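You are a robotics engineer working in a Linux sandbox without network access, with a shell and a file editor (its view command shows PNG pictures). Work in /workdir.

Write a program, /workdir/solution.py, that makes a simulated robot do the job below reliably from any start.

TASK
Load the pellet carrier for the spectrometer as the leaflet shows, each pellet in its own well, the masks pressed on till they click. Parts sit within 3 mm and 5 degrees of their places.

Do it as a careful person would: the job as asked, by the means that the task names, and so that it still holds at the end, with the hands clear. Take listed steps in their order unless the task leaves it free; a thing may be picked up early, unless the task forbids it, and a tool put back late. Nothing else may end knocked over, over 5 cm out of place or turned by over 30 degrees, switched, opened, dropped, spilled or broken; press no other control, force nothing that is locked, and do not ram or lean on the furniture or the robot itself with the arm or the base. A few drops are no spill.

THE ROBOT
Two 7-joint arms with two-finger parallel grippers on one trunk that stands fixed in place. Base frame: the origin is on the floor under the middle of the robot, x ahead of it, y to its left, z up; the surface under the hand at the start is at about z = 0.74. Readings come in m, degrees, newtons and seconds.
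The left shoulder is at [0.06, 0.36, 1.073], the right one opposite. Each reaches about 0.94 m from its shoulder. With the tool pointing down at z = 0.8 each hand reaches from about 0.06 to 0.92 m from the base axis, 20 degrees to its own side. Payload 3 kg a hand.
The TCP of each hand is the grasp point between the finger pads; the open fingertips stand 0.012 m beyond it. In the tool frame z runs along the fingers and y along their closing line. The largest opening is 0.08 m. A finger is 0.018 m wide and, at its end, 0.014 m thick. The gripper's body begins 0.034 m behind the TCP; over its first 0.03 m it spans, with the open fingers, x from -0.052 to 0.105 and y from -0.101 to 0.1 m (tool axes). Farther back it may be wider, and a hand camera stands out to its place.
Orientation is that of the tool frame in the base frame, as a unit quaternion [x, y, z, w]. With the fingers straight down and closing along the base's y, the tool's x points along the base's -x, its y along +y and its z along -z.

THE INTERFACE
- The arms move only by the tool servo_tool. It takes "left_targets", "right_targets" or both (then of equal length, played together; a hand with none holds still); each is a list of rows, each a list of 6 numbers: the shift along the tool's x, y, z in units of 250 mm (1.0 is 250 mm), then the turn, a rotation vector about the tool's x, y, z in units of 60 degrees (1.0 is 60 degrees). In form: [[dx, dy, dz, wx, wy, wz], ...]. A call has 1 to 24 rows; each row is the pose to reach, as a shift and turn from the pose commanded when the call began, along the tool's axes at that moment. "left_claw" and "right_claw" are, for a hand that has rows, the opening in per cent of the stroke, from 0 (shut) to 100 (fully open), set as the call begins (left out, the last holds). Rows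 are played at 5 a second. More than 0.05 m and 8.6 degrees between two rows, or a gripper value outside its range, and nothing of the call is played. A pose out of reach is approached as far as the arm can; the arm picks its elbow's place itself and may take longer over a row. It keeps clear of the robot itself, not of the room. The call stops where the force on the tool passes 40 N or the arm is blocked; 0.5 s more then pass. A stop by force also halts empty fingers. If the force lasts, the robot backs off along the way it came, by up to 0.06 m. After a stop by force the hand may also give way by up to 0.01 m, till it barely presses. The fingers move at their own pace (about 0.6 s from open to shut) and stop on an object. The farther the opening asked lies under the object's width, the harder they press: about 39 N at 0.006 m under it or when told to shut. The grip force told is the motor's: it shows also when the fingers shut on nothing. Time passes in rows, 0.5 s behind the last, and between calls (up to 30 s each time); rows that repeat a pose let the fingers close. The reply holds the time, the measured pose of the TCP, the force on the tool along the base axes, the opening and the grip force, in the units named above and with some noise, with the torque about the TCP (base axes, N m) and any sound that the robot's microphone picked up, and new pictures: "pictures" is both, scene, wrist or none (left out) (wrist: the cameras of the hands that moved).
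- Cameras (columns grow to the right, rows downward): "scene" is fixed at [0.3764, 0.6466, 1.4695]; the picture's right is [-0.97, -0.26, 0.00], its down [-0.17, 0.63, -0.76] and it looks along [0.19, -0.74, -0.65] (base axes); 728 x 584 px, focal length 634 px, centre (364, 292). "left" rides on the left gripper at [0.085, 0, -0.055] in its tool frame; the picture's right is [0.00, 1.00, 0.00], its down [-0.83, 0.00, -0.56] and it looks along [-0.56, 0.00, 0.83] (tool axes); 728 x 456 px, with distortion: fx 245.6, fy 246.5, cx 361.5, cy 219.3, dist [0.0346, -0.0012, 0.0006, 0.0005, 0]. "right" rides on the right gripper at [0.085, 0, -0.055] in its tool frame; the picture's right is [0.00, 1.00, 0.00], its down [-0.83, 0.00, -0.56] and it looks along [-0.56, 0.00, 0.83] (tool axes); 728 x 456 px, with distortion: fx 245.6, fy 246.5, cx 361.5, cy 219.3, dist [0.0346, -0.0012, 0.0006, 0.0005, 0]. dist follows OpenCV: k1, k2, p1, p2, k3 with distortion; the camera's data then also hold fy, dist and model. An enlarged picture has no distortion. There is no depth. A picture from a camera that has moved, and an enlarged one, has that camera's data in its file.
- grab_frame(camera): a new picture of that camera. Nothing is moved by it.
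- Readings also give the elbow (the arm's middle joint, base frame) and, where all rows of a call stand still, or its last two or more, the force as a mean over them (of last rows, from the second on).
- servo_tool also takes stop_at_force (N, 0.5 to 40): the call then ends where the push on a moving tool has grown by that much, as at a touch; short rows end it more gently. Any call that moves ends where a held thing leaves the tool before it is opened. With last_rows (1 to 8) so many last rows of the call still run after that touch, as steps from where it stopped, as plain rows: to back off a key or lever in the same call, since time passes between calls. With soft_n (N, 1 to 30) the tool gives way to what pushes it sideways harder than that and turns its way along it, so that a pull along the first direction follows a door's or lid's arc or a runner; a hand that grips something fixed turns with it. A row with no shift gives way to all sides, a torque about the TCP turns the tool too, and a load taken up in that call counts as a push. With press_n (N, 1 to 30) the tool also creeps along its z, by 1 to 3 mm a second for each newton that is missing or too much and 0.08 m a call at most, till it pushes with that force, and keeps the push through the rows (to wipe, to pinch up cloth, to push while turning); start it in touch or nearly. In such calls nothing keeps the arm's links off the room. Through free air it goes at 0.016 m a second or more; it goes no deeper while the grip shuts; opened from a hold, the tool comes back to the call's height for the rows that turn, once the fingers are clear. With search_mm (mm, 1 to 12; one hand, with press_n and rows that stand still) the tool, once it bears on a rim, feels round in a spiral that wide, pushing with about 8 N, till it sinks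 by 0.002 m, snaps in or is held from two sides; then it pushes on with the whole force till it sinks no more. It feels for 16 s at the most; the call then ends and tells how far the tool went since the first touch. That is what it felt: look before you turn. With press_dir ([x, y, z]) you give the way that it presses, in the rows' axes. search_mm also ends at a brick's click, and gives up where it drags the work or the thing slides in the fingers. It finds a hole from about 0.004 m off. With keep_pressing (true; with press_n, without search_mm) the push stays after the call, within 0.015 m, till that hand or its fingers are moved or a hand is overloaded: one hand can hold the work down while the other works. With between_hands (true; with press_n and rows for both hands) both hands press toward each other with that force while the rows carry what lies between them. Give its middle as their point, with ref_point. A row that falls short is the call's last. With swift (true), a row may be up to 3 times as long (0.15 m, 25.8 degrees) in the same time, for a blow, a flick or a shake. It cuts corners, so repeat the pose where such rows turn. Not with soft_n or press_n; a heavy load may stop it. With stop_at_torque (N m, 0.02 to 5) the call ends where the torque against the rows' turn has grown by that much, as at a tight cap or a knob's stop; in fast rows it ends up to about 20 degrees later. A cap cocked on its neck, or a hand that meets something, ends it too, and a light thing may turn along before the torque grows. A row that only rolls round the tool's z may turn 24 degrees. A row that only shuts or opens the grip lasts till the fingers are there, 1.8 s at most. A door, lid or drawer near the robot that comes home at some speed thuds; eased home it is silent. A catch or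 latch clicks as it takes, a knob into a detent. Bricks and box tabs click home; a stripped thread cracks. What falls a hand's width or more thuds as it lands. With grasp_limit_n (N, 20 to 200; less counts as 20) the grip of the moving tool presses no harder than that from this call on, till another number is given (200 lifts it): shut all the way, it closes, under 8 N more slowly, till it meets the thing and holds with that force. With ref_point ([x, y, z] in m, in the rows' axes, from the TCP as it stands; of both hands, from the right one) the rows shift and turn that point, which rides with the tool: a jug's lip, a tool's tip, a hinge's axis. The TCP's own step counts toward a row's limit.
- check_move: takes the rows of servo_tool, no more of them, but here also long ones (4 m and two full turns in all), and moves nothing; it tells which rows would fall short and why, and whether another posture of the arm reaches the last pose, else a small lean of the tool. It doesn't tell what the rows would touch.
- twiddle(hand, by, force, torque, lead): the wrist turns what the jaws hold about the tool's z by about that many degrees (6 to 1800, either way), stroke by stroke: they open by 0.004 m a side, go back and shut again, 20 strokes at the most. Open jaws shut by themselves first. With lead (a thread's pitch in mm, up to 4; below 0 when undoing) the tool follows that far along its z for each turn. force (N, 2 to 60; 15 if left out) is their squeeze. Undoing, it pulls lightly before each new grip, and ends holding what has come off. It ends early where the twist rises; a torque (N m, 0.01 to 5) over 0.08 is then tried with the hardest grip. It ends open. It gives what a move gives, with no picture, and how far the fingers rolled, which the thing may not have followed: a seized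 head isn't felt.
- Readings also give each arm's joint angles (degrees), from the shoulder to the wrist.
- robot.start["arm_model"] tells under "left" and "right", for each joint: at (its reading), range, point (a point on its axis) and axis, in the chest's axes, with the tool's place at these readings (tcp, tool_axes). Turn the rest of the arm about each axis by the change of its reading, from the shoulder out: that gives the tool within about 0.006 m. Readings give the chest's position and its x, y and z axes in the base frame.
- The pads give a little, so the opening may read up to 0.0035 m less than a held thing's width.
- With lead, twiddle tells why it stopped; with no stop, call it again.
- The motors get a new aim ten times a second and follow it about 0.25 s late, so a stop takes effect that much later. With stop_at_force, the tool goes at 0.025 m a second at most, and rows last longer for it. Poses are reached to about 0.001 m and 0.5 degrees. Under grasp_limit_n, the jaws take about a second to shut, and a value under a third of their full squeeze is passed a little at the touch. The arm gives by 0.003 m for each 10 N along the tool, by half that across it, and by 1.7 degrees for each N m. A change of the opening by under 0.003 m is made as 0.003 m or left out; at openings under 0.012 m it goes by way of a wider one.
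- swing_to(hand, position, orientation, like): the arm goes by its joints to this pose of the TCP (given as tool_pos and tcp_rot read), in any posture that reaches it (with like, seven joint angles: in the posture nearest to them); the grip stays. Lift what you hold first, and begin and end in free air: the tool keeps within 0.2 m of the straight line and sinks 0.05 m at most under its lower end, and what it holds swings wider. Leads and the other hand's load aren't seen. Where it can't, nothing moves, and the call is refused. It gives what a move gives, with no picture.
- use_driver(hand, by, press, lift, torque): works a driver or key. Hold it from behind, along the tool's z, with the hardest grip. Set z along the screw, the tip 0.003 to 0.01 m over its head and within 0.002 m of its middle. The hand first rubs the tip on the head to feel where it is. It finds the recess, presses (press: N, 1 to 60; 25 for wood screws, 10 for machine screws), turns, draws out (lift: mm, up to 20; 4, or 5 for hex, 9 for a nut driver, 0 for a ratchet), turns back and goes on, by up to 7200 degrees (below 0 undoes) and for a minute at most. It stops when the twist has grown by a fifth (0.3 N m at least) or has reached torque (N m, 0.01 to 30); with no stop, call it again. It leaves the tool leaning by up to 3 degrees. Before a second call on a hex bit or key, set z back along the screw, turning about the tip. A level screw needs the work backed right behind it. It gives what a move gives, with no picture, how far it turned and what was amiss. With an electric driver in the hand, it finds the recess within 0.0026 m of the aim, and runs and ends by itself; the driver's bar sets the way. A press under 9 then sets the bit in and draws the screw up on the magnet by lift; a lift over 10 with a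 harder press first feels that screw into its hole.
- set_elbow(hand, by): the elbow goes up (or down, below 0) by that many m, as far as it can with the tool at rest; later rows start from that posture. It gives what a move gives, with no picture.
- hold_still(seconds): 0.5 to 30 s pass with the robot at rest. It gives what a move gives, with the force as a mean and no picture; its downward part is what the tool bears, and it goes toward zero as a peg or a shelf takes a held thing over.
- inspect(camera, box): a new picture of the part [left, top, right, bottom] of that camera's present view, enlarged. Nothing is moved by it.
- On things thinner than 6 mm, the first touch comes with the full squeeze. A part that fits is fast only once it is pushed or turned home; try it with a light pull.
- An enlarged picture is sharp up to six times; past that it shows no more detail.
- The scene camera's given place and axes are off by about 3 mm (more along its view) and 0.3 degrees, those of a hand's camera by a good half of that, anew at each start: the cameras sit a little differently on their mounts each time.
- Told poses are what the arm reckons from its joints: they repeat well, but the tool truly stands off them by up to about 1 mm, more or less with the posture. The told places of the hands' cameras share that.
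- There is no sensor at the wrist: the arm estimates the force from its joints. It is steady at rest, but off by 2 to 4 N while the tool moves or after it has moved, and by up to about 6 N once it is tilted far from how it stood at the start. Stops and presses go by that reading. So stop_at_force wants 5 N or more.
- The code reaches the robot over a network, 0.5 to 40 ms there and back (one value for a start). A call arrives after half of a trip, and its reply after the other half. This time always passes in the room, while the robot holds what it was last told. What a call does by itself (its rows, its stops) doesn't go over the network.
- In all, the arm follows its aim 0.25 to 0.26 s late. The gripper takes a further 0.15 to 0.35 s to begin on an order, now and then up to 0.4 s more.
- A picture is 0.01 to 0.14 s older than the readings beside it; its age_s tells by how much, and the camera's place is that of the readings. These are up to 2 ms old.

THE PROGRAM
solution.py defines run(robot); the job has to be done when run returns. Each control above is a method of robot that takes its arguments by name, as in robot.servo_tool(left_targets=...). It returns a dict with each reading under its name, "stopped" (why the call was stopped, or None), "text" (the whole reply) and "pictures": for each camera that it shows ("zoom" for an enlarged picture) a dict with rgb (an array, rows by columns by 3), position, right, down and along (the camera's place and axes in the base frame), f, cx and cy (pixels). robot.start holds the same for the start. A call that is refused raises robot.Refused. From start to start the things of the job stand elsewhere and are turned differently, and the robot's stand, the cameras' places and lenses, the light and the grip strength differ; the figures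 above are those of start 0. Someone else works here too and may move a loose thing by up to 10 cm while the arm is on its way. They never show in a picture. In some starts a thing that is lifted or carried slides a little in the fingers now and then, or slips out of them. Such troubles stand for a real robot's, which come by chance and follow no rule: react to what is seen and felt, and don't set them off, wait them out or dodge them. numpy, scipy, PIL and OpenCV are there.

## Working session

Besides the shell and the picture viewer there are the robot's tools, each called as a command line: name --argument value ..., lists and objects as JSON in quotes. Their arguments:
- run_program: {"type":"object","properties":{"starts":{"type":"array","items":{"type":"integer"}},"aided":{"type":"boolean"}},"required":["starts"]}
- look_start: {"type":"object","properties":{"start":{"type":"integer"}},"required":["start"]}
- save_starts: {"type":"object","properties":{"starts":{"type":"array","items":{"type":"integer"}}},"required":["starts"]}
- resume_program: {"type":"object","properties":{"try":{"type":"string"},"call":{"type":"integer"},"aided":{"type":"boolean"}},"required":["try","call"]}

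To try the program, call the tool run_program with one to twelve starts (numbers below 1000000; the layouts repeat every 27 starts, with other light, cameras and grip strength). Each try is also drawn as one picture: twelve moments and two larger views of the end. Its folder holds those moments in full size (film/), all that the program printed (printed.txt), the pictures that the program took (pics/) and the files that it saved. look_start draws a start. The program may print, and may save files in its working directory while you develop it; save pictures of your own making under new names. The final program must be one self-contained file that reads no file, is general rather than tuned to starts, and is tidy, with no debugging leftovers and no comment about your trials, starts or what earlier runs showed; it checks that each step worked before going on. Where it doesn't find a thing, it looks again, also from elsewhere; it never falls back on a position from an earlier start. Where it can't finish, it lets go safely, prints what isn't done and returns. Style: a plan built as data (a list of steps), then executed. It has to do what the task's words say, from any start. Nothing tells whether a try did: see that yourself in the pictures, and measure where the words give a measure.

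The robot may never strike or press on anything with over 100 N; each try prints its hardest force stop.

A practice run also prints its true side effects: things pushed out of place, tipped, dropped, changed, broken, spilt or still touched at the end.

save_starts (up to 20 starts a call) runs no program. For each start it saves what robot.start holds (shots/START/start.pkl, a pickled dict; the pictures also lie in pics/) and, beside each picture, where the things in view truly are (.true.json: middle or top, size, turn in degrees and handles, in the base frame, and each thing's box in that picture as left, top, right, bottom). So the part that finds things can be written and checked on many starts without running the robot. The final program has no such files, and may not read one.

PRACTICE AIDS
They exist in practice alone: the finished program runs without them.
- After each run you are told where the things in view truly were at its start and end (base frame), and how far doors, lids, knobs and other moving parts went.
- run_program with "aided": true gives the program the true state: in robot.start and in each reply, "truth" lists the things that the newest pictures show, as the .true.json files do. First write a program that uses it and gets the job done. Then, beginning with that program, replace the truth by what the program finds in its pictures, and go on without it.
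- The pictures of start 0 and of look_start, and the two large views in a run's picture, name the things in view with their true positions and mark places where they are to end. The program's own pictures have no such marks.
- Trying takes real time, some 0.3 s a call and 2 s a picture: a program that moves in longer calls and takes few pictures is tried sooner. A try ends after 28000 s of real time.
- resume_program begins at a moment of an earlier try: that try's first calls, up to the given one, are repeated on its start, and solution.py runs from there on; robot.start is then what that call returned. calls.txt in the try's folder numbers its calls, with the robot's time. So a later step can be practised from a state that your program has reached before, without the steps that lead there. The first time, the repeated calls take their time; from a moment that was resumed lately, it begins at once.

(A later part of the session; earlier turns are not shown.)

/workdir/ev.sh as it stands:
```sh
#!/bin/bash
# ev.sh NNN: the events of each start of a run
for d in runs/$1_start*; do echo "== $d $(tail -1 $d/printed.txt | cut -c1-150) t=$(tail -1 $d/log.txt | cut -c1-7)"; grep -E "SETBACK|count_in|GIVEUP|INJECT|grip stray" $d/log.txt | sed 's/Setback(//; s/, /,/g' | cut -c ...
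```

run_program --starts '[84,85,86,87,88,89,93,94]'

```text
start 84: the program ran to its end; ended at 712 s after 463 calls; force stops 0; side effects: none; picture: runs/022_start84/film.png
truly, at the start (base frame, m): pellet carrier middle [0.591, -0.022, 0.757], turned -90.0 degrees; steel holder middle [0.691, 0.356, 0.755], turned 126.0 degrees; spacer ring middle [0.399, 0.222, 0.749], turned 83.0 degrees; iron ore pellet middle [0.737, -0.108, 0.747], turned -112.0 degrees; steel holder middle [0.662, 0.244, 0.755], turned 3.0 degrees; spacer ring middle [0.43, 0.023, 0.749], turned 79.0 degrees; limestone pellet middle [0.689, -0.203, 0.747], turned -113.0 degrees; steel holder middle [0.687, 0.143, 0.755], turned -123.0 degrees; spacer ring middle [0.771, 0.102, 0.749], turned -71.0 degrees; bauxite pellet middle [0.701, 0.024, 0.747], turned -123.0 degrees; steel holder middle [0.766, 0.254, 0.755], turned -116.0 degrees; spacer ring middle [0.407, 0.153, 0.749], turned -24.0 degrees; manganese ore pellet middle [0.503, -0.046, 0.747], turned -25.0 degrees; steel holder middle [0.881, 0.291, 0.755], turned -13.0 degrees; spacer ring middle [0.48, 0.201, 0.749], turned 174.0 degrees; copper ore pellet middle [0.549, 0.245, 0.747], turned 2.0 degrees
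truly, at the end (base frame, m): pellet carrier middle [0.591, -0.022, 0.757], turned -90.0 degrees; steel holder middle [0.596, 0.105, 0.764], turned 131.0 degrees; spacer ring middle [0.595, 0.105, 0.762], turned 109.0 degrees; iron ore pellet middle [0.595, 0.105, 0.778], turned -137.0 degrees; steel holder middle [0.595, -0.031, 0.764], turned 19.0 degrees; spacer ring middle [0.595, -0.099, 0.762], turned 41.0 degrees; limestone pellet middle [0.595, 0.038, 0.778], turned -142.0 degrees; steel holder middle [0.594, -0.099, 0.764], turned -97.0 degrees; spacer ring middle [0.595, -0.167, 0.762], turned -126.0 degrees; bauxite pellet middle [0.595, -0.032, 0.778], turned -91.0 degrees; steel holder middle [0.595, 0.038, 0.764], turned -113.0 degrees; spacer ring middle [0.596, -0.032, 0.762], turned -84.0 degrees; manganese ore pellet middle [0.594, -0.099, 0.778], turned 25.0 degrees; steel holder middle [0.594, -0.167, 0.764], turned -8.0 degrees; spacer ring middle [0.596, 0.039, 0.762], turned -170.0 degrees; copper ore pellet middle [0.595, -0.167, 0.778], turned 20.0 degrees
The carrier is loaded.

start 85: the program ran to its end; ended at 1007 s after 638 calls; force stops 0; side effects: none; picture: runs/022_start85/film.png
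truly, at the start (base frame, m): pellet carrier middle [0.643, 0.004, 0.757], turned -90.0 degrees; steel holder middle [0.529, 0.255, 0.755], turned -41.0 degrees; spacer ring middle [0.853, 0.354, 0.749], turned -135.0 degrees; iron ore pellet middle [0.813, -0.201, 0.747], turned 148.0 degrees; steel holder middle [0.641, 0.291, 0.755], turned 89.0 degrees; spacer ring middle [0.732, 0.142, 0.749], turned -123.0 degrees; limestone pellet middle [0.825, -0.379, 0.747], turned -83.0 degrees; steel holder middle [0.918, 0.267, 0.755], turned 126.0 degrees; spacer ring middle [0.671, 0.224, 0.749], turned -9.0 degrees; bauxite pellet middle [0.836, 0.149, 0.747], turned 37.0 degrees; steel holder middle [0.52, 0.103, 0.755], turned -11.0 degrees; spacer ring middle [0.539, -0.013, 0.749], turned 156.0 degrees; manganese ore pellet middle [0.731, -0.174, 0.747], turned -64.0 degrees; steel holder middle [0.74, 0.321, 0.755], turned -58.0 degrees; spacer ring middle [0.755, 0.029, 0.749], turned -24.0 degrees; copper ore pellet middle [0.696, -0.259, 0.747], turned 42.0 degrees
truly, at the end (base frame, m): pellet carrier middle [0.643, 0.004, 0.757], turned -90.0 degrees; steel holder middle [0.647, -0.005, 0.764], turned -23.0 degrees; spacer ring middle [0.647, -0.141, 0.762], turned -141.0 degrees; iron ore pellet middle [0.647, 0.13, 0.778], turned 131.0 degrees; steel holder middle [0.648, 0.063, 0.764], turned 101.0 degrees; spacer ring middle [0.648, 0.064, 0.762], turned -70.0 degrees; limestone pellet middle [0.648, 0.064, 0.778], turned -76.0 degrees; steel holder middle [0.647, -0.141, 0.764], turned 112.0 degrees; spacer ring middle [0.647, 0.131, 0.762], turned 9.0 degrees; bauxite pellet middle [0.648, -0.005, 0.778], turned 57.0 degrees; steel holder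 middle [0.648, -0.073, 0.764], turned -52.0 degrees; spacer ring middle [0.648, -0.073, 0.762], turned -171.0 degrees; manganese ore pellet middle [0.648, -0.073, 0.778], turned -94.0 degrees; steel holder middle [0.647, 0.131, 0.764], turned -60.0 degrees; spacer ring middle [0.648, -0.005, 0.762], turned 7.0 degrees; copper ore pellet middle [0.647, -0.142, 0.778], turned 37.0 degrees
red pellet in well 1: the pellet has slipped out of the fingers
red pellet in well 1: the pellet has slipped out of the fingers
red pellet in well 1: the pellet has slipped out of the fingers
The carrier is loaded.

start 86: the program ran to its end; ended at 886 s after 552 calls; force stops 0; side effects: none; picture: runs/022_start86/film.png
truly, at the start (base frame, m): pellet carrier middle [0.58, -0.002, 0.757], turned -91.0 degrees; steel holder middle [0.442, 0.073, 0.755], turned -151.0 degrees; spacer ring middle [0.552, 0.295, 0.749], turned 150.0 degrees; iron ore pellet middle [0.784, -0.04, 0.747], turned 105.0 degrees; steel holder middle [0.477, 0.334, 0.755], turned -4.0 degrees; spacer ring middle [0.685, -0.033, 0.749], turned 48.0 degrees; limestone pellet middle [0.695, -0.21, 0.747], turned -80.0 degrees; steel holder middle [0.466, 0.2, 0.755], turned 106.0 degrees; spacer ring middle [0.816, 0.277, 0.749], turned 106.0 degrees; bauxite pellet middle [0.458, -0.101, 0.747], turned 126.0 degrees; steel holder middle [0.909, 0.249, 0.755], turned -46.0 degrees; spacer ring middle [0.735, 0.261, 0.749], turned 68.0 degrees; manganese ore pellet middle [0.785, -0.2, 0.747], turned -81.0 degrees; steel holder middle [0.762, 0.102, 0.755], turned -81.0 degrees; spacer ring middle [0.677, 0.113, 0.749], turned -63.0 degrees; copper ore pellet middle [0.695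, -0.108, 0.747], turned -78.0 degrees
truly, at the end (base frame, m): pellet carrier middle [0.58, -0.002, 0.757], turned -91.0 degrees; steel holder middle [0.582, -0.079, 0.764], turned -111.0 degrees; spacer ring middle [0.588, 0.125, 0.762], turned 151.0 degrees; iron ore pellet middle [0.588, 0.125, 0.778], turned 85.0 degrees; steel holder middle [0.588, 0.125, 0.764], turned 3.0 degrees; spacer ring middle [0.582, -0.079, 0.762], turned 23.0 degrees; limestone pellet middle [0.586, 0.057, 0.778], turned -95.0 degrees; steel holder middle [0.585, 0.058, 0.764], turned 135.0 degrees; spacer ring middle [0.58, -0.147, 0.762], turned 120.0 degrees; bauxite pellet middle [0.584, -0.011, 0.778], turned 179.0 degrees; steel holder middle [0.58, -0.147, 0.764], turned -25.0 degrees; spacer ring middle [0.585, 0.058, 0.762], turned 85.0 degrees; manganese ore pellet middle [0.583, -0.079, 0.778], turned -40.0 degrees; steel holder middle [0.585, -0.011, 0.764], turned -47.0 degrees; spacer ring middle [0.584, -0.011, 0.762], turned -106.0 degrees; copper ore pellet middle [0.58, -0.147, 0.778], turned -89.0 degrees
spacer in well 2: the spacer is not where it was
red pellet in well 1: the pellet has slipped out of the fingers
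The carrier is loaded.

start 87: the program ran to its end; ended at 914 s after 589 calls; force stops 0; side effects: none; picture: runs/022_start87/film.png
truly, at the start (base frame, m): pellet carrier middle [0.643, -0.046, 0.757], turned -90.0 degrees; steel holder middle [0.468, 0.151, 0.755], turned -18.0 degrees; spacer ring middle [0.81, 0.106, 0.749], turned -12.0 degrees; iron ore pellet middle [0.846, -0.113, 0.747], turned -101.0 degrees; steel holder middle [0.52, 0.298, 0.755], turned 38.0 degrees; spacer ring middle [0.868, 0.203, 0.749], turned 143.0 degrees; limestone pellet middle [0.482, -0.34, 0.747], turned 140.0 degrees; steel holder middle [0.618, 0.197, 0.755], turned -117.0 degrees; spacer ring middle [0.76, 0.31, 0.749], turned -100.0 degrees; bauxite pellet middle [0.764, 0.02, 0.747], turned 14.0 degrees; steel holder middle [0.603, 0.29, 0.755], turned 13.0 degrees; spacer ring middle [0.84, 0.035, 0.749], turned -23.0 degrees; manganese ore pellet middle [0.944, -0.333, 0.747], turned 166.0 degrees; steel holder middle [0.74, -0.149, 0.755], turned -10.0 degrees; spacer ring middle [0.515, 0.034, 0.749], turned 51.0 degrees; copper ore pellet middle [0.553, -0.089, 0.747], turned 170.0 degrees
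truly, at the end (base frame, m): pellet carrier middle [0.643, -0.046, 0.757], turned -90.0 degrees; steel holder middle [0.647, -0.124, 0.764], turned 14.0 degrees; spacer ring middle [0.647, -0.123, 0.762], turned 11.0 degrees; iron ore pellet middle [0.648, 0.082, 0.778], turned -124.0 degrees; steel holder middle [0.648, 0.081, 0.764], turned 40.0 degrees; spacer ring middle [0.648, -0.054, 0.762], turned 150.0 degrees; limestone pellet middle [0.647, 0.013, 0.778], turned 142.0 degrees; steel holder middle [0.648, -0.055, 0.764], turned -107.0 degrees; spacer ring middle [0.648, 0.081, 0.762], turned -97.0 degrees; bauxite pellet middle [0.648, -0.054, 0.778], turned 35.0 degrees; steel holder middle [0.647, 0.013, 0.764], turned 14.0 degrees; spacer ring middle [0.647, -0.192, 0.762], turned -41.0 degrees; manganese ore pellet middle [0.648, -0.123, 0.778], turned -160.0 degrees; steel holder middle [0.647, -0.192, 0.764], turned -43.0 degrees; spacer ring middle [0.647, 0.013, 0.762], turned 92.0 degrees; copper ore pellet middle [0.647, -0.192, 0.778], turned 126.0 degrees
white pellet in well 2: the pellet has slipped out of the fingers
mask in well 1: the mask has slipped out of the fingers
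The carrier is loaded.

start 88: the program ran to its end; ended at 1172 s after 693 calls; force stops 0; side effects: none; picture: runs/022_start88/film.png
truly, at the start (base frame, m): pellet carrier middle [0.643, -0.046, 0.757], turned -90.0 degrees; steel holder middle [0.463, 0.228, 0.755], turned -130.0 degrees; spacer ring middle [0.812, 0.094, 0.749], turned 47.0 degrees; iron ore pellet middle [0.797, -0.069, 0.747], turned -31.0 degrees; steel holder middle [0.524, 0.328, 0.755], turned -167.0 degrees; spacer ring middle [0.414, 0.093, 0.749], turned -6.0 degrees; limestone pellet middle [0.522, -0.084, 0.747], turned -98.0 degrees; steel holder middle [0.906, 0.187, 0.755], turned 26.0 degrees; spacer ring middle [0.744, 0.324, 0.749], turned 103.0 degrees; bauxite pellet middle [0.51, 0.015, 0.747], turned 89.0 degrees; steel holder middle [0.859, 0.283, 0.755], turned -123.0 degrees; spacer ring middle [0.777, -0.143, 0.749], turned -119.0 degrees; manganese ore pellet middle [0.756, -0.222, 0.747], turned -123.0 degrees; steel holder middle [0.604, 0.199, 0.755], turned 43.0 degrees; spacer ring middle [0.775, 0.01, 0.749], turned -87.0 degrees; copper ore pellet middle [0.731, 0.123, 0.747], turned 68.0 degrees
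truly, at the end (base frame, m): pellet carrier middle [0.643, -0.046, 0.757], turned -90.0 degrees; steel holder middle [0.648, 0.013, 0.764], turned -106.0 degrees; spacer ring middle [0.647, -0.122, 0.762], turned 63.0 degrees; iron ore pellet middle [0.647, 0.081, 0.778], turned -57.0 degrees; steel holder middle [0.647, 0.081, 0.764], turned -157.0 degrees; spacer ring middle [0.647, 0.013, 0.762], turned 26.0 degrees; limestone pellet middle [0.648, 0.013, 0.778], turned -48.0 degrees; steel holder middle [0.647, -0.191, 0.764], turned -18.0 degrees; spacer ring middle [0.647, 0.082, 0.762], turned 111.0 degrees; bauxite pellet middle [0.646, -0.055, 0.778], turned 56.0 degrees; steel holder middle [0.647, -0.122, 0.764], turned -102.0 degrees; spacer ring middle [0.647, -0.054, 0.762], turned 14.0 degrees; manganese ore pellet middle [0.647, -0.122, 0.778], turned -132.0 degrees; steel holder middle [0.646, -0.055, 0.764], turned 66.0 degrees; spacer ring middle [0.648, -0.191, 0.762], turned -31.0 degrees; copper ore pellet middle [0.648, -0.192, 0.778], turned 120.0 degrees
spacer in well 3: the spacer has slipped out of the fingers
green pellet in well 5: the pellet has slipped out of the fingers
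The carrier is loaded.

start 89: the program ran to its end; ended at 755 s after 484 calls; force stops 0; side effects: none; picture: runs/022_start89/film.png
truly, at the start (base frame, m): pellet carrier middle [0.593, 0.104, 0.757], turned -90.0 degrees; steel holder middle [0.462, 0.085, 0.755], turned 52.0 degrees; spacer ring middle [0.382, 0.284, 0.749], turned -23.0 degrees; iron ore pellet middle [0.68, 0.05, 0.747], turned -77.0 degrees; steel holder middle [0.701, 0.133, 0.755], turned 5.0 degrees; spacer ring middle [0.48, 0.192, 0.749], turned -38.0 degrees; limestone pellet middle [0.451, -0.011, 0.747], turned -171.0 degrees; steel holder middle [0.75, 0.474, 0.755], turned -1.0 degrees; spacer ring middle [0.528, 0.373, 0.749], turned 96.0 degrees; bauxite pellet middle [0.782, 0.068, 0.747], turned -92.0 degrees; steel holder middle [0.761, 0.278, 0.755], turned 112.0 degrees; spacer ring middle [0.65, 0.334, 0.749], turned 18.0 degrees; manganese ore pellet middle [0.821, -0.27, 0.747], turned -115.0 degrees; steel holder middle [0.412, 0.429, 0.755], turned -66.0 degrees; spacer ring middle [0.842, 0.398, 0.749], turned 119.0 degrees; copper ore pellet middle [0.73, 0.202, 0.747], turned 78.0 degrees
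truly, at the end (base frame, m): pellet carrier middle [0.593, 0.104, 0.757], turned -90.0 degrees; steel holder middle [0.597, -0.04, 0.764], turned 82.0 degrees; spacer ring middle [0.596, 0.027, 0.762], turned -11.0 degrees; iron ore pellet middle [0.598, 0.231, 0.778], turned -15.0 degrees; steel holder middle [0.596, 0.027, 0.764], turned 29.0 degrees; spacer ring middle [0.598, -0.04, 0.762], turned -95.0 degrees; limestone pellet middle [0.598, 0.163, 0.778], turned -122.0 degrees; steel holder middle [0.597, 0.231, 0.764], turned -5.0 degrees; spacer ring middle [0.598, 0.163, 0.762], turned 105.0 degrees; bauxite pellet middle [0.597, 0.095, 0.778], turned -145.0 degrees; steel holder middle [0.597, 0.095, 0.764], turned 114.0 degrees; spacer ring middle [0.596, 0.095, 0.762], turned 16.0 degrees; manganese ore pellet middle [0.597, 0.028, 0.778], turned -127.0 degrees; steel holder middle [0.597, 0.163, 0.764], turned -82.0 degrees; spacer ring middle [0.597, 0.231, 0.762], turned 126.0 degrees; copper ore pellet middle [0.597, -0.04, 0.778], turned 97.0 degrees
mask in well 2: the mask has slipped out of the fingers
The carrier is loaded.

start 93: the program ran to its end; ended at 1029 s after 646 calls; force stops 0; side effects: none; picture: runs/022_start93/film.png
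truly, at the start (base frame, m): pellet carrier middle [0.593, -0.046, 0.757], turned -90.0 degrees; steel holder middle [0.698, 0.133, 0.755], turned 82.0 degrees; spacer ring middle [0.567, 0.333, 0.749], turned -77.0 degrees; iron ore pellet middle [0.736, -0.238, 0.747], turned 58.0 degrees; steel holder middle [0.46, 0.026, 0.755], turned -72.0 degrees; spacer ring middle [0.755, 0.262, 0.749], turned 67.0 degrees; limestone pellet middle [0.744, -0.354, 0.747], turned 157.0 degrees; steel holder middle [0.843, 0.312, 0.755], turned -137.0 degrees; spacer ring middle [0.783, 0.167, 0.749], turned -166.0 degrees; bauxite pellet middle [0.788, -0.081, 0.747], turned -179.0 degrees; steel holder middle [0.836, 0.234, 0.755], turned 87.0 degrees; spacer ring middle [0.708, 0.013, 0.749], turned -39.0 degrees; manganese ore pellet middle [0.67, -0.322, 0.747], turned -169.0 degrees; steel holder middle [0.466, 0.119, 0.755], turned 31.0 degrees; spacer ring middle [0.785, 0.012, 0.749], turned -3.0 degrees; copper ore pellet middle [0.619, 0.216, 0.747], turned 53.0 degrees
truly, at the end (base frame, m): pellet carrier middle [0.593, -0.046, 0.757], turned -90.0 degrees; steel holder middle [0.598, 0.013, 0.764], turned 107.0 degrees; spacer ring middle [0.596, 0.082, 0.762], turned -69.0 degrees; iron ore pellet middle [0.596, 0.082, 0.778], turned 47.0 degrees; steel holder middle [0.597, -0.123, 0.764], turned -31.0 degrees; spacer ring middle [0.597, 0.013, 0.762], turned 80.0 degrees; limestone pellet middle [0.598, 0.013, 0.778], turned 152.0 degrees; steel holder middle [0.597, 0.082, 0.764], turned -128.0 degrees; spacer ring middle [0.597, -0.054, 0.762], turned 175.0 degrees; bauxite pellet middle [0.597, -0.055, 0.778], turned -114.0 degrees; steel holder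 middle [0.597, -0.191, 0.764], turned 122.0 degrees; spacer ring middle [0.597, -0.122, 0.762], turned -19.0 degrees; manganese ore pellet middle [0.597, -0.122, 0.778], turned -177.0 degrees; steel holder middle [0.597, -0.054, 0.764], turned 68.0 degrees; spacer ring middle [0.597, -0.191, 0.762], turned 13.0 degrees; copper ore pellet middle [0.598, -0.191, 0.778], turned 57.0 degrees
holder in well 2: the holder has slipped out of the fingers
holder in well 2: the holder has slipped out of the fingers
holder in well 5: the holder has slipped out of the fingers
spacer in well 4: the spacer is not where it was
red pellet in well 1: the pellet has slipped out of the fingers
The carrier is loaded.

start 94: the program ran to its end; ended at 807 s after 521 calls; force stops 0; side effects: none; picture: runs/022_start94/film.png
truly, at the start (base frame, m): pellet carrier middle [0.607, 0.025, 0.757], turned -90.0 degrees; steel holder middle [0.429, 0.119, 0.755], turned -123.0 degrees; spacer ring middle [0.785, 0.354, 0.749], turned -15.0 degrees; iron ore pellet middle [0.797, -0.138, 0.747], turned -14.0 degrees; steel holder middle [0.467, 0.261, 0.755], turned -25.0 degrees; spacer ring middle [0.865, 0.261, 0.749], turned -53.0 degrees; limestone pellet middle [0.656, -0.214, 0.747], turned -110.0 degrees; steel holder middle [0.485, -0.092, 0.755], turned -15.0 degrees; spacer ring middle [0.439, 0.339, 0.749], turned -65.0 degrees; bauxite pellet middle [0.764, -0.042, 0.747], turned 158.0 degrees; steel holder middle [0.705, 0.349, 0.755], turned 72.0 degrees; spacer ring middle [0.712, 0.047, 0.749], turned 66.0 degrees; manganese ore pellet middle [0.695, -0.115, 0.747], turned -110.0 degrees; steel holder middle [0.722, 0.248, 0.755], turned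 47.0 degrees; spacer ring middle [0.711, 0.162, 0.749], turned -175.0 degrees; copper ore pellet middle [0.795, 0.171, 0.747], turned -68.0 degrees
truly, at the end (base frame, m): pellet carrier middle [0.607, 0.025, 0.757], turned -90.0 degrees; steel holder middle [0.609, -0.052, 0.764], turned -171.0 degrees; spacer ring middle [0.612, 0.153, 0.762], turned -11.0 degrees; iron ore pellet middle [0.612, 0.153, 0.778], turned 82.0 degrees; steel holder middle [0.611, 0.016, 0.764], turned -83.0 degrees; spacer ring middle [0.609, -0.121, 0.762], turned -42.0 degrees; limestone pellet middle [0.61, 0.085, 0.778], turned -119.0 degrees; steel holder middle [0.609, -0.121, 0.764], turned -43.0 degrees; spacer ring middle [0.611, 0.085, 0.762], turned -57.0 degrees; bauxite pellet middle [0.611, 0.015, 0.778], turned 128.0 degrees; steel holder middle [0.612, 0.153, 0.764], turned 78.0 degrees; spacer ring middle [0.61, -0.052, 0.762], turned 28.0 degrees; manganese ore pellet middle [0.61, -0.052, 0.778], turned -167.0 degrees; steel holder middle [0.611, 0.084, 0.764], turned 60.0 degrees; spacer ring middle [0.611, 0.015, 0.762], turned -164.0 degrees; copper ore pellet middle [0.609, -0.12, 0.778], turned -118.0 degrees
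holder in well 1: the holder is not where it was
red pellet in well 1: the pellet has slid too far in the fingers
The carrier is loaded.
```

```bash
cd /workdir; for d in runs/022_* runs/013_* runs/016_*; do awk -v d=$d '/ grip /{g=$0; n=0} {n++} /held thing left/{c=$0} /SETBACK/ && /slipped|slid/{print d, substr(g,1,105); print "       ", substr(c,1,75), "|", substr($0,1,40); c=""}' $d/log.txt; done | sed 's/runs.//; s/, /,/g'; echo; cat runs/022_*/log.txt | grep " grip " | awk '{for(i=1;i<=NF;i++) if($i=="tilt") t=$(i+1); print $5, (t==0?"upright":"tilted")}' | sort | uniq -c; ./ev.sh 022 | grep -v slipped
```

```text
022_start85  391.4 c255 grip red pellet [811.4,-200.8,0.0] lean 0 right yaw 117 tilt 0 aside 0 raised 0.0000 risk 0
         412.8    c265 r 12 err [-0.1,0.4,0.8] at [647.0,167.8,90.8] F [-0.4,- |  412.8 SETBACK load Setback('the pellet 
022_start85  562.6 c345 grip red pellet [705.0,200.6,-0.6] lean 0 left yaw -99 tilt 0 aside 0 raised 0.0000 risk 0.
         575.0    c352 l 5 err [-0.3,-0.6,0.6] at [704.8,200.4,90.6] F [-0.9,0 |  575.0 SETBACK advance Setback('the pell
022_start85  628.4 c382 grip red pellet [719.0,194.4,-0.3] lean 0 left yaw -109 tilt 0 aside 0 raised 0.0000 risk 0
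         640.2    c389 l 5 err [-0.4,-1.3,-0.4] at [719.2,192.7,89.6] F [-0.6, |  640.2 SETBACK advance Setback('the pell
022_start86  460.0 c288 grip red pellet [783.4,-38.8,0.0] lean 0 right yaw 149 tilt 15 aside 0 raised 0.0000 risk 3
         480.5    c298 r 5 err [0.2,-0.1,-3.5] at [780.8,-38.9,86.5] F [0.7,0. |  480.5 SETBACK advance Setback('the pell
022_start87  469.7 c301 grip white pellet [481.7,-341.5,0.0] lean 0 right yaw 87 tilt 0 aside 0 raised 0.0000 risk 
         481.2    c308 r 5 err [-0.2,0.1,-3.1] at [481.2,-339.7,86.9] F [0.4,0 |  481.2 SETBACK advance Setback('the pell
022_start87  669.5 c429 grip mask mask [444.0,-76.8,0.0] lean 0 left yaw -134 tilt 0 aside 0 raised 0.0000 risk 0.0
         688.6    c438 l 5 err [0.1,0.3,0.2] at [444.8,-76.6,90.2] F [0.2,1.9,|  688.6 SETBACK advance Setback('the mask
022_start88  325.7 c201 grip spacer spacer [778.5,-142.5,0.0] lean 0 right yaw 112 tilt 0 aside 0 raised 0.0000 ris
         346.6    c211 r 6 err [0.3,0.5,0.8] at [647.7,-20.4,90.8] F [0.8,1.4,|  346.6 SETBACK load Setback('the spacer 
022_start88  700.5 c433 grip green pellet [587.8,185.0,0.0] lean 0 right yaw 141 tilt 0 aside 0 raised 0.0000 risk 
         722.7    c444 r 10 err [-11.6,71.9,-1.3] at [636.0,-84.4,88.7] F [0.1,|  722.7 SETBACK load Setback('the pellet 
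022_start89  523.8 c346 grip mask mask [716.7,-83.1,0.0] lean 0 right yaw 118 tilt 0 aside 0 raised 0.0000 risk 0.1
         542.9    c356 r 9 err [73.1,-171.4,-0.7] at [669.3,27.3,89.3] F [0.1, |  542.9 SETBACK load Setback('the mask ha
022_start93  116.2 c62 grip holder holder [836.0,235.8,0.0] lean 0 left yaw -104 tilt 0 aside 0 raised 0.0000 risk 
         126.9    c69 l 5 err [-0.1,0.1,-0.6] at [835.9,234.9,89.4] F [-1.5,-1 |  126.9 SETBACK advance Setback('the hold
022_start93  177.8 c99 grip holder holder [817.8,237.8,0.4] lean 0 left yaw -74 tilt 0 aside 0 raised 0.0000 risk 0
         190.4    c106 l 5 err [-0.1,0.3,1.2] at [818.1,238.1,91.2] F [-3.9,-1 |  190.4 SETBACK advance Setback('the hold
022_start93  341.0 c203 grip holder holder [717.0,206.0,0.0] lean 0 left yaw -108 tilt 0 aside 0 raised 0.0000 risk
         350.1    c210 l 5 err [0.0,-0.8,-0.8] at [716.9,206.3,89.2] F [-1.3,- |  350.1 SETBACK advance Setback('the hold
022_start93  642.8 c395 grip red pellet [735.9,-236.9,0.0] lean 0 right yaw 95 tilt 0 aside 0 raised 0.0000 risk 0.
         662.0    c404 r 5 err [-0.1,-0.5,0.2] at [735.5,-238.1,90.2] F [-0.1, |  662.0 SETBACK advance Setback('the pell
022_start94  434.5 c277 grip red pellet [795.9,-138.6,0.0] lean 0 right yaw 22 tilt 0 aside 0 raised 0.0000 risk 0.
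         |  459.3 SETBACK load Setback('the pellet 
013_start1  557.0 c347 grip black pellet [736.8,26.7,0.0] lean 0 left yaw -121 tilt 0 aside 0 raised 0.0000 risk 0
         578.0    c357 l 5 err [0.0,-0.4,0.2] at [735.9,29.1,90.2] F [-1.6,0.4 |  578.0 SETBACK advance Setback('the pell
013_start1  835.4 c515 grip mask mask [744.5,-458.7,0.0] lean 0 right yaw 87 tilt 0 aside 0 raised 0.0000 risk 0.1
         851.3    c523 r 20 err [4.5,-7.2,-0.6] at [629.0,-320.3,89.4] F [0.3, |  851.3 SETBACK load Setback('the mask ha
013_start10  326.4 c203 grip spacer spacer [468.6,92.8,0.0] lean 0 right yaw 133 tilt 0 aside 0 raised 0.0000 risk 
         347.4    c213 r 5 err [0.1,-0.4,-0.2] at [470.6,91.3,89.8] F [0.5,1.1 |  347.4 SETBACK advance Setback('the spac
013_start10  538.3 c334 grip white pellet [767.4,-194.0,0.0] lean 0 right yaw 148 tilt 0 aside 0 raised 0.0000 risk
         557.6    c344 r 5 err [-0.5,-0.1,0.4] at [767.7,-195.1,90.4] F [0.6,0 |  557.6 SETBACK advance Setback('the pell
013_start10  611.3 c375 grip white pellet [751.3,-131.8,0.2] lean 0 right yaw 123 tilt 0 aside 0 raised 0.0000 risk
         622.9    c382 r 5 err [0.0,1.0,-6.7] at [751.8,-131.0,83.3] F [-0.4,0 |  622.9 SETBACK advance Setback('the pell
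013_start10  789.6 c489 grip mask mask [592.6,-265.5,0.0] lean 0 right yaw 105 tilt 0 aside 0 raised 0.0000 risk 0.
         |  813.2 SETBACK load Setback('the mask ha
013_start2  112.8 c62 grip holder holder [606.7,130.7,0.0] lean 0 left yaw -118 tilt 0 aside 0 raised 0.0000 risk 
         125.0    c70 l 7 err [-0.1,0.1,0.6] at [602.8,-89.5,90.6] F [0.6,-0.2 |  125.0 SETBACK load Setback('the holder 
016_start11  111.8 c62 grip holder holder [706.8,372.0,0.0] lean 0 left yaw -94 tilt 0 aside 0 raised 0.0000 risk 0
         |  139.5 SETBACK load Setback('the holder 

      6 holder tilted
     45 holder upright
      3 mask tilted
     42 mask upright
      7 pellet tilted
     49 pellet upright
      9 spacer tilted
     45 spacer upright
== runs/022_start84 The carrier is loaded. t= 706.7 
== runs/022_start85 The carrier is loaded. t=1001.3 
 468.8 c297 count_in red [645.0,172.2,42.8] lean 11 sup 0.60
 468.8 c297 grip stray pellet [645.0,170.9,36.0] lean 11 left yaw -98 tilt 0 aside 0 raised 0.0000 risk 2.2
== runs/022_start86 The carrier is loaded. t= 880.9 
 277.0 SETBACK grip 'the spacer is not where it was')
== runs/022_start87 The carrier is loaded. t= 908.7 
== runs/022_start88 The carrier is loaded. t=1166.0 
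 845.1 c503 count_in green [592.0,3.0,20.1] lean 56 sup 0.57
 845.1 c503 grip stray pellet [597.9,3.0,16.2] lean 56 right yaw 179 tilt 50 aside 0 raised 0.0000 risk 20.3
== runs/022_start89 The carrier is loaded. t= 747.6 
== runs/022_start93 The carrier is loaded. t=1024.0 
 516.8 SETBACK grip 'the spacer is not where it was')
== runs/022_start94 The carrier is loaded. t= 801.4 
  82.0 SETBACK grip 'the holder is not where it was')
 459.3 SETBACK load 'the pellet has slid too far in the fingers')
```

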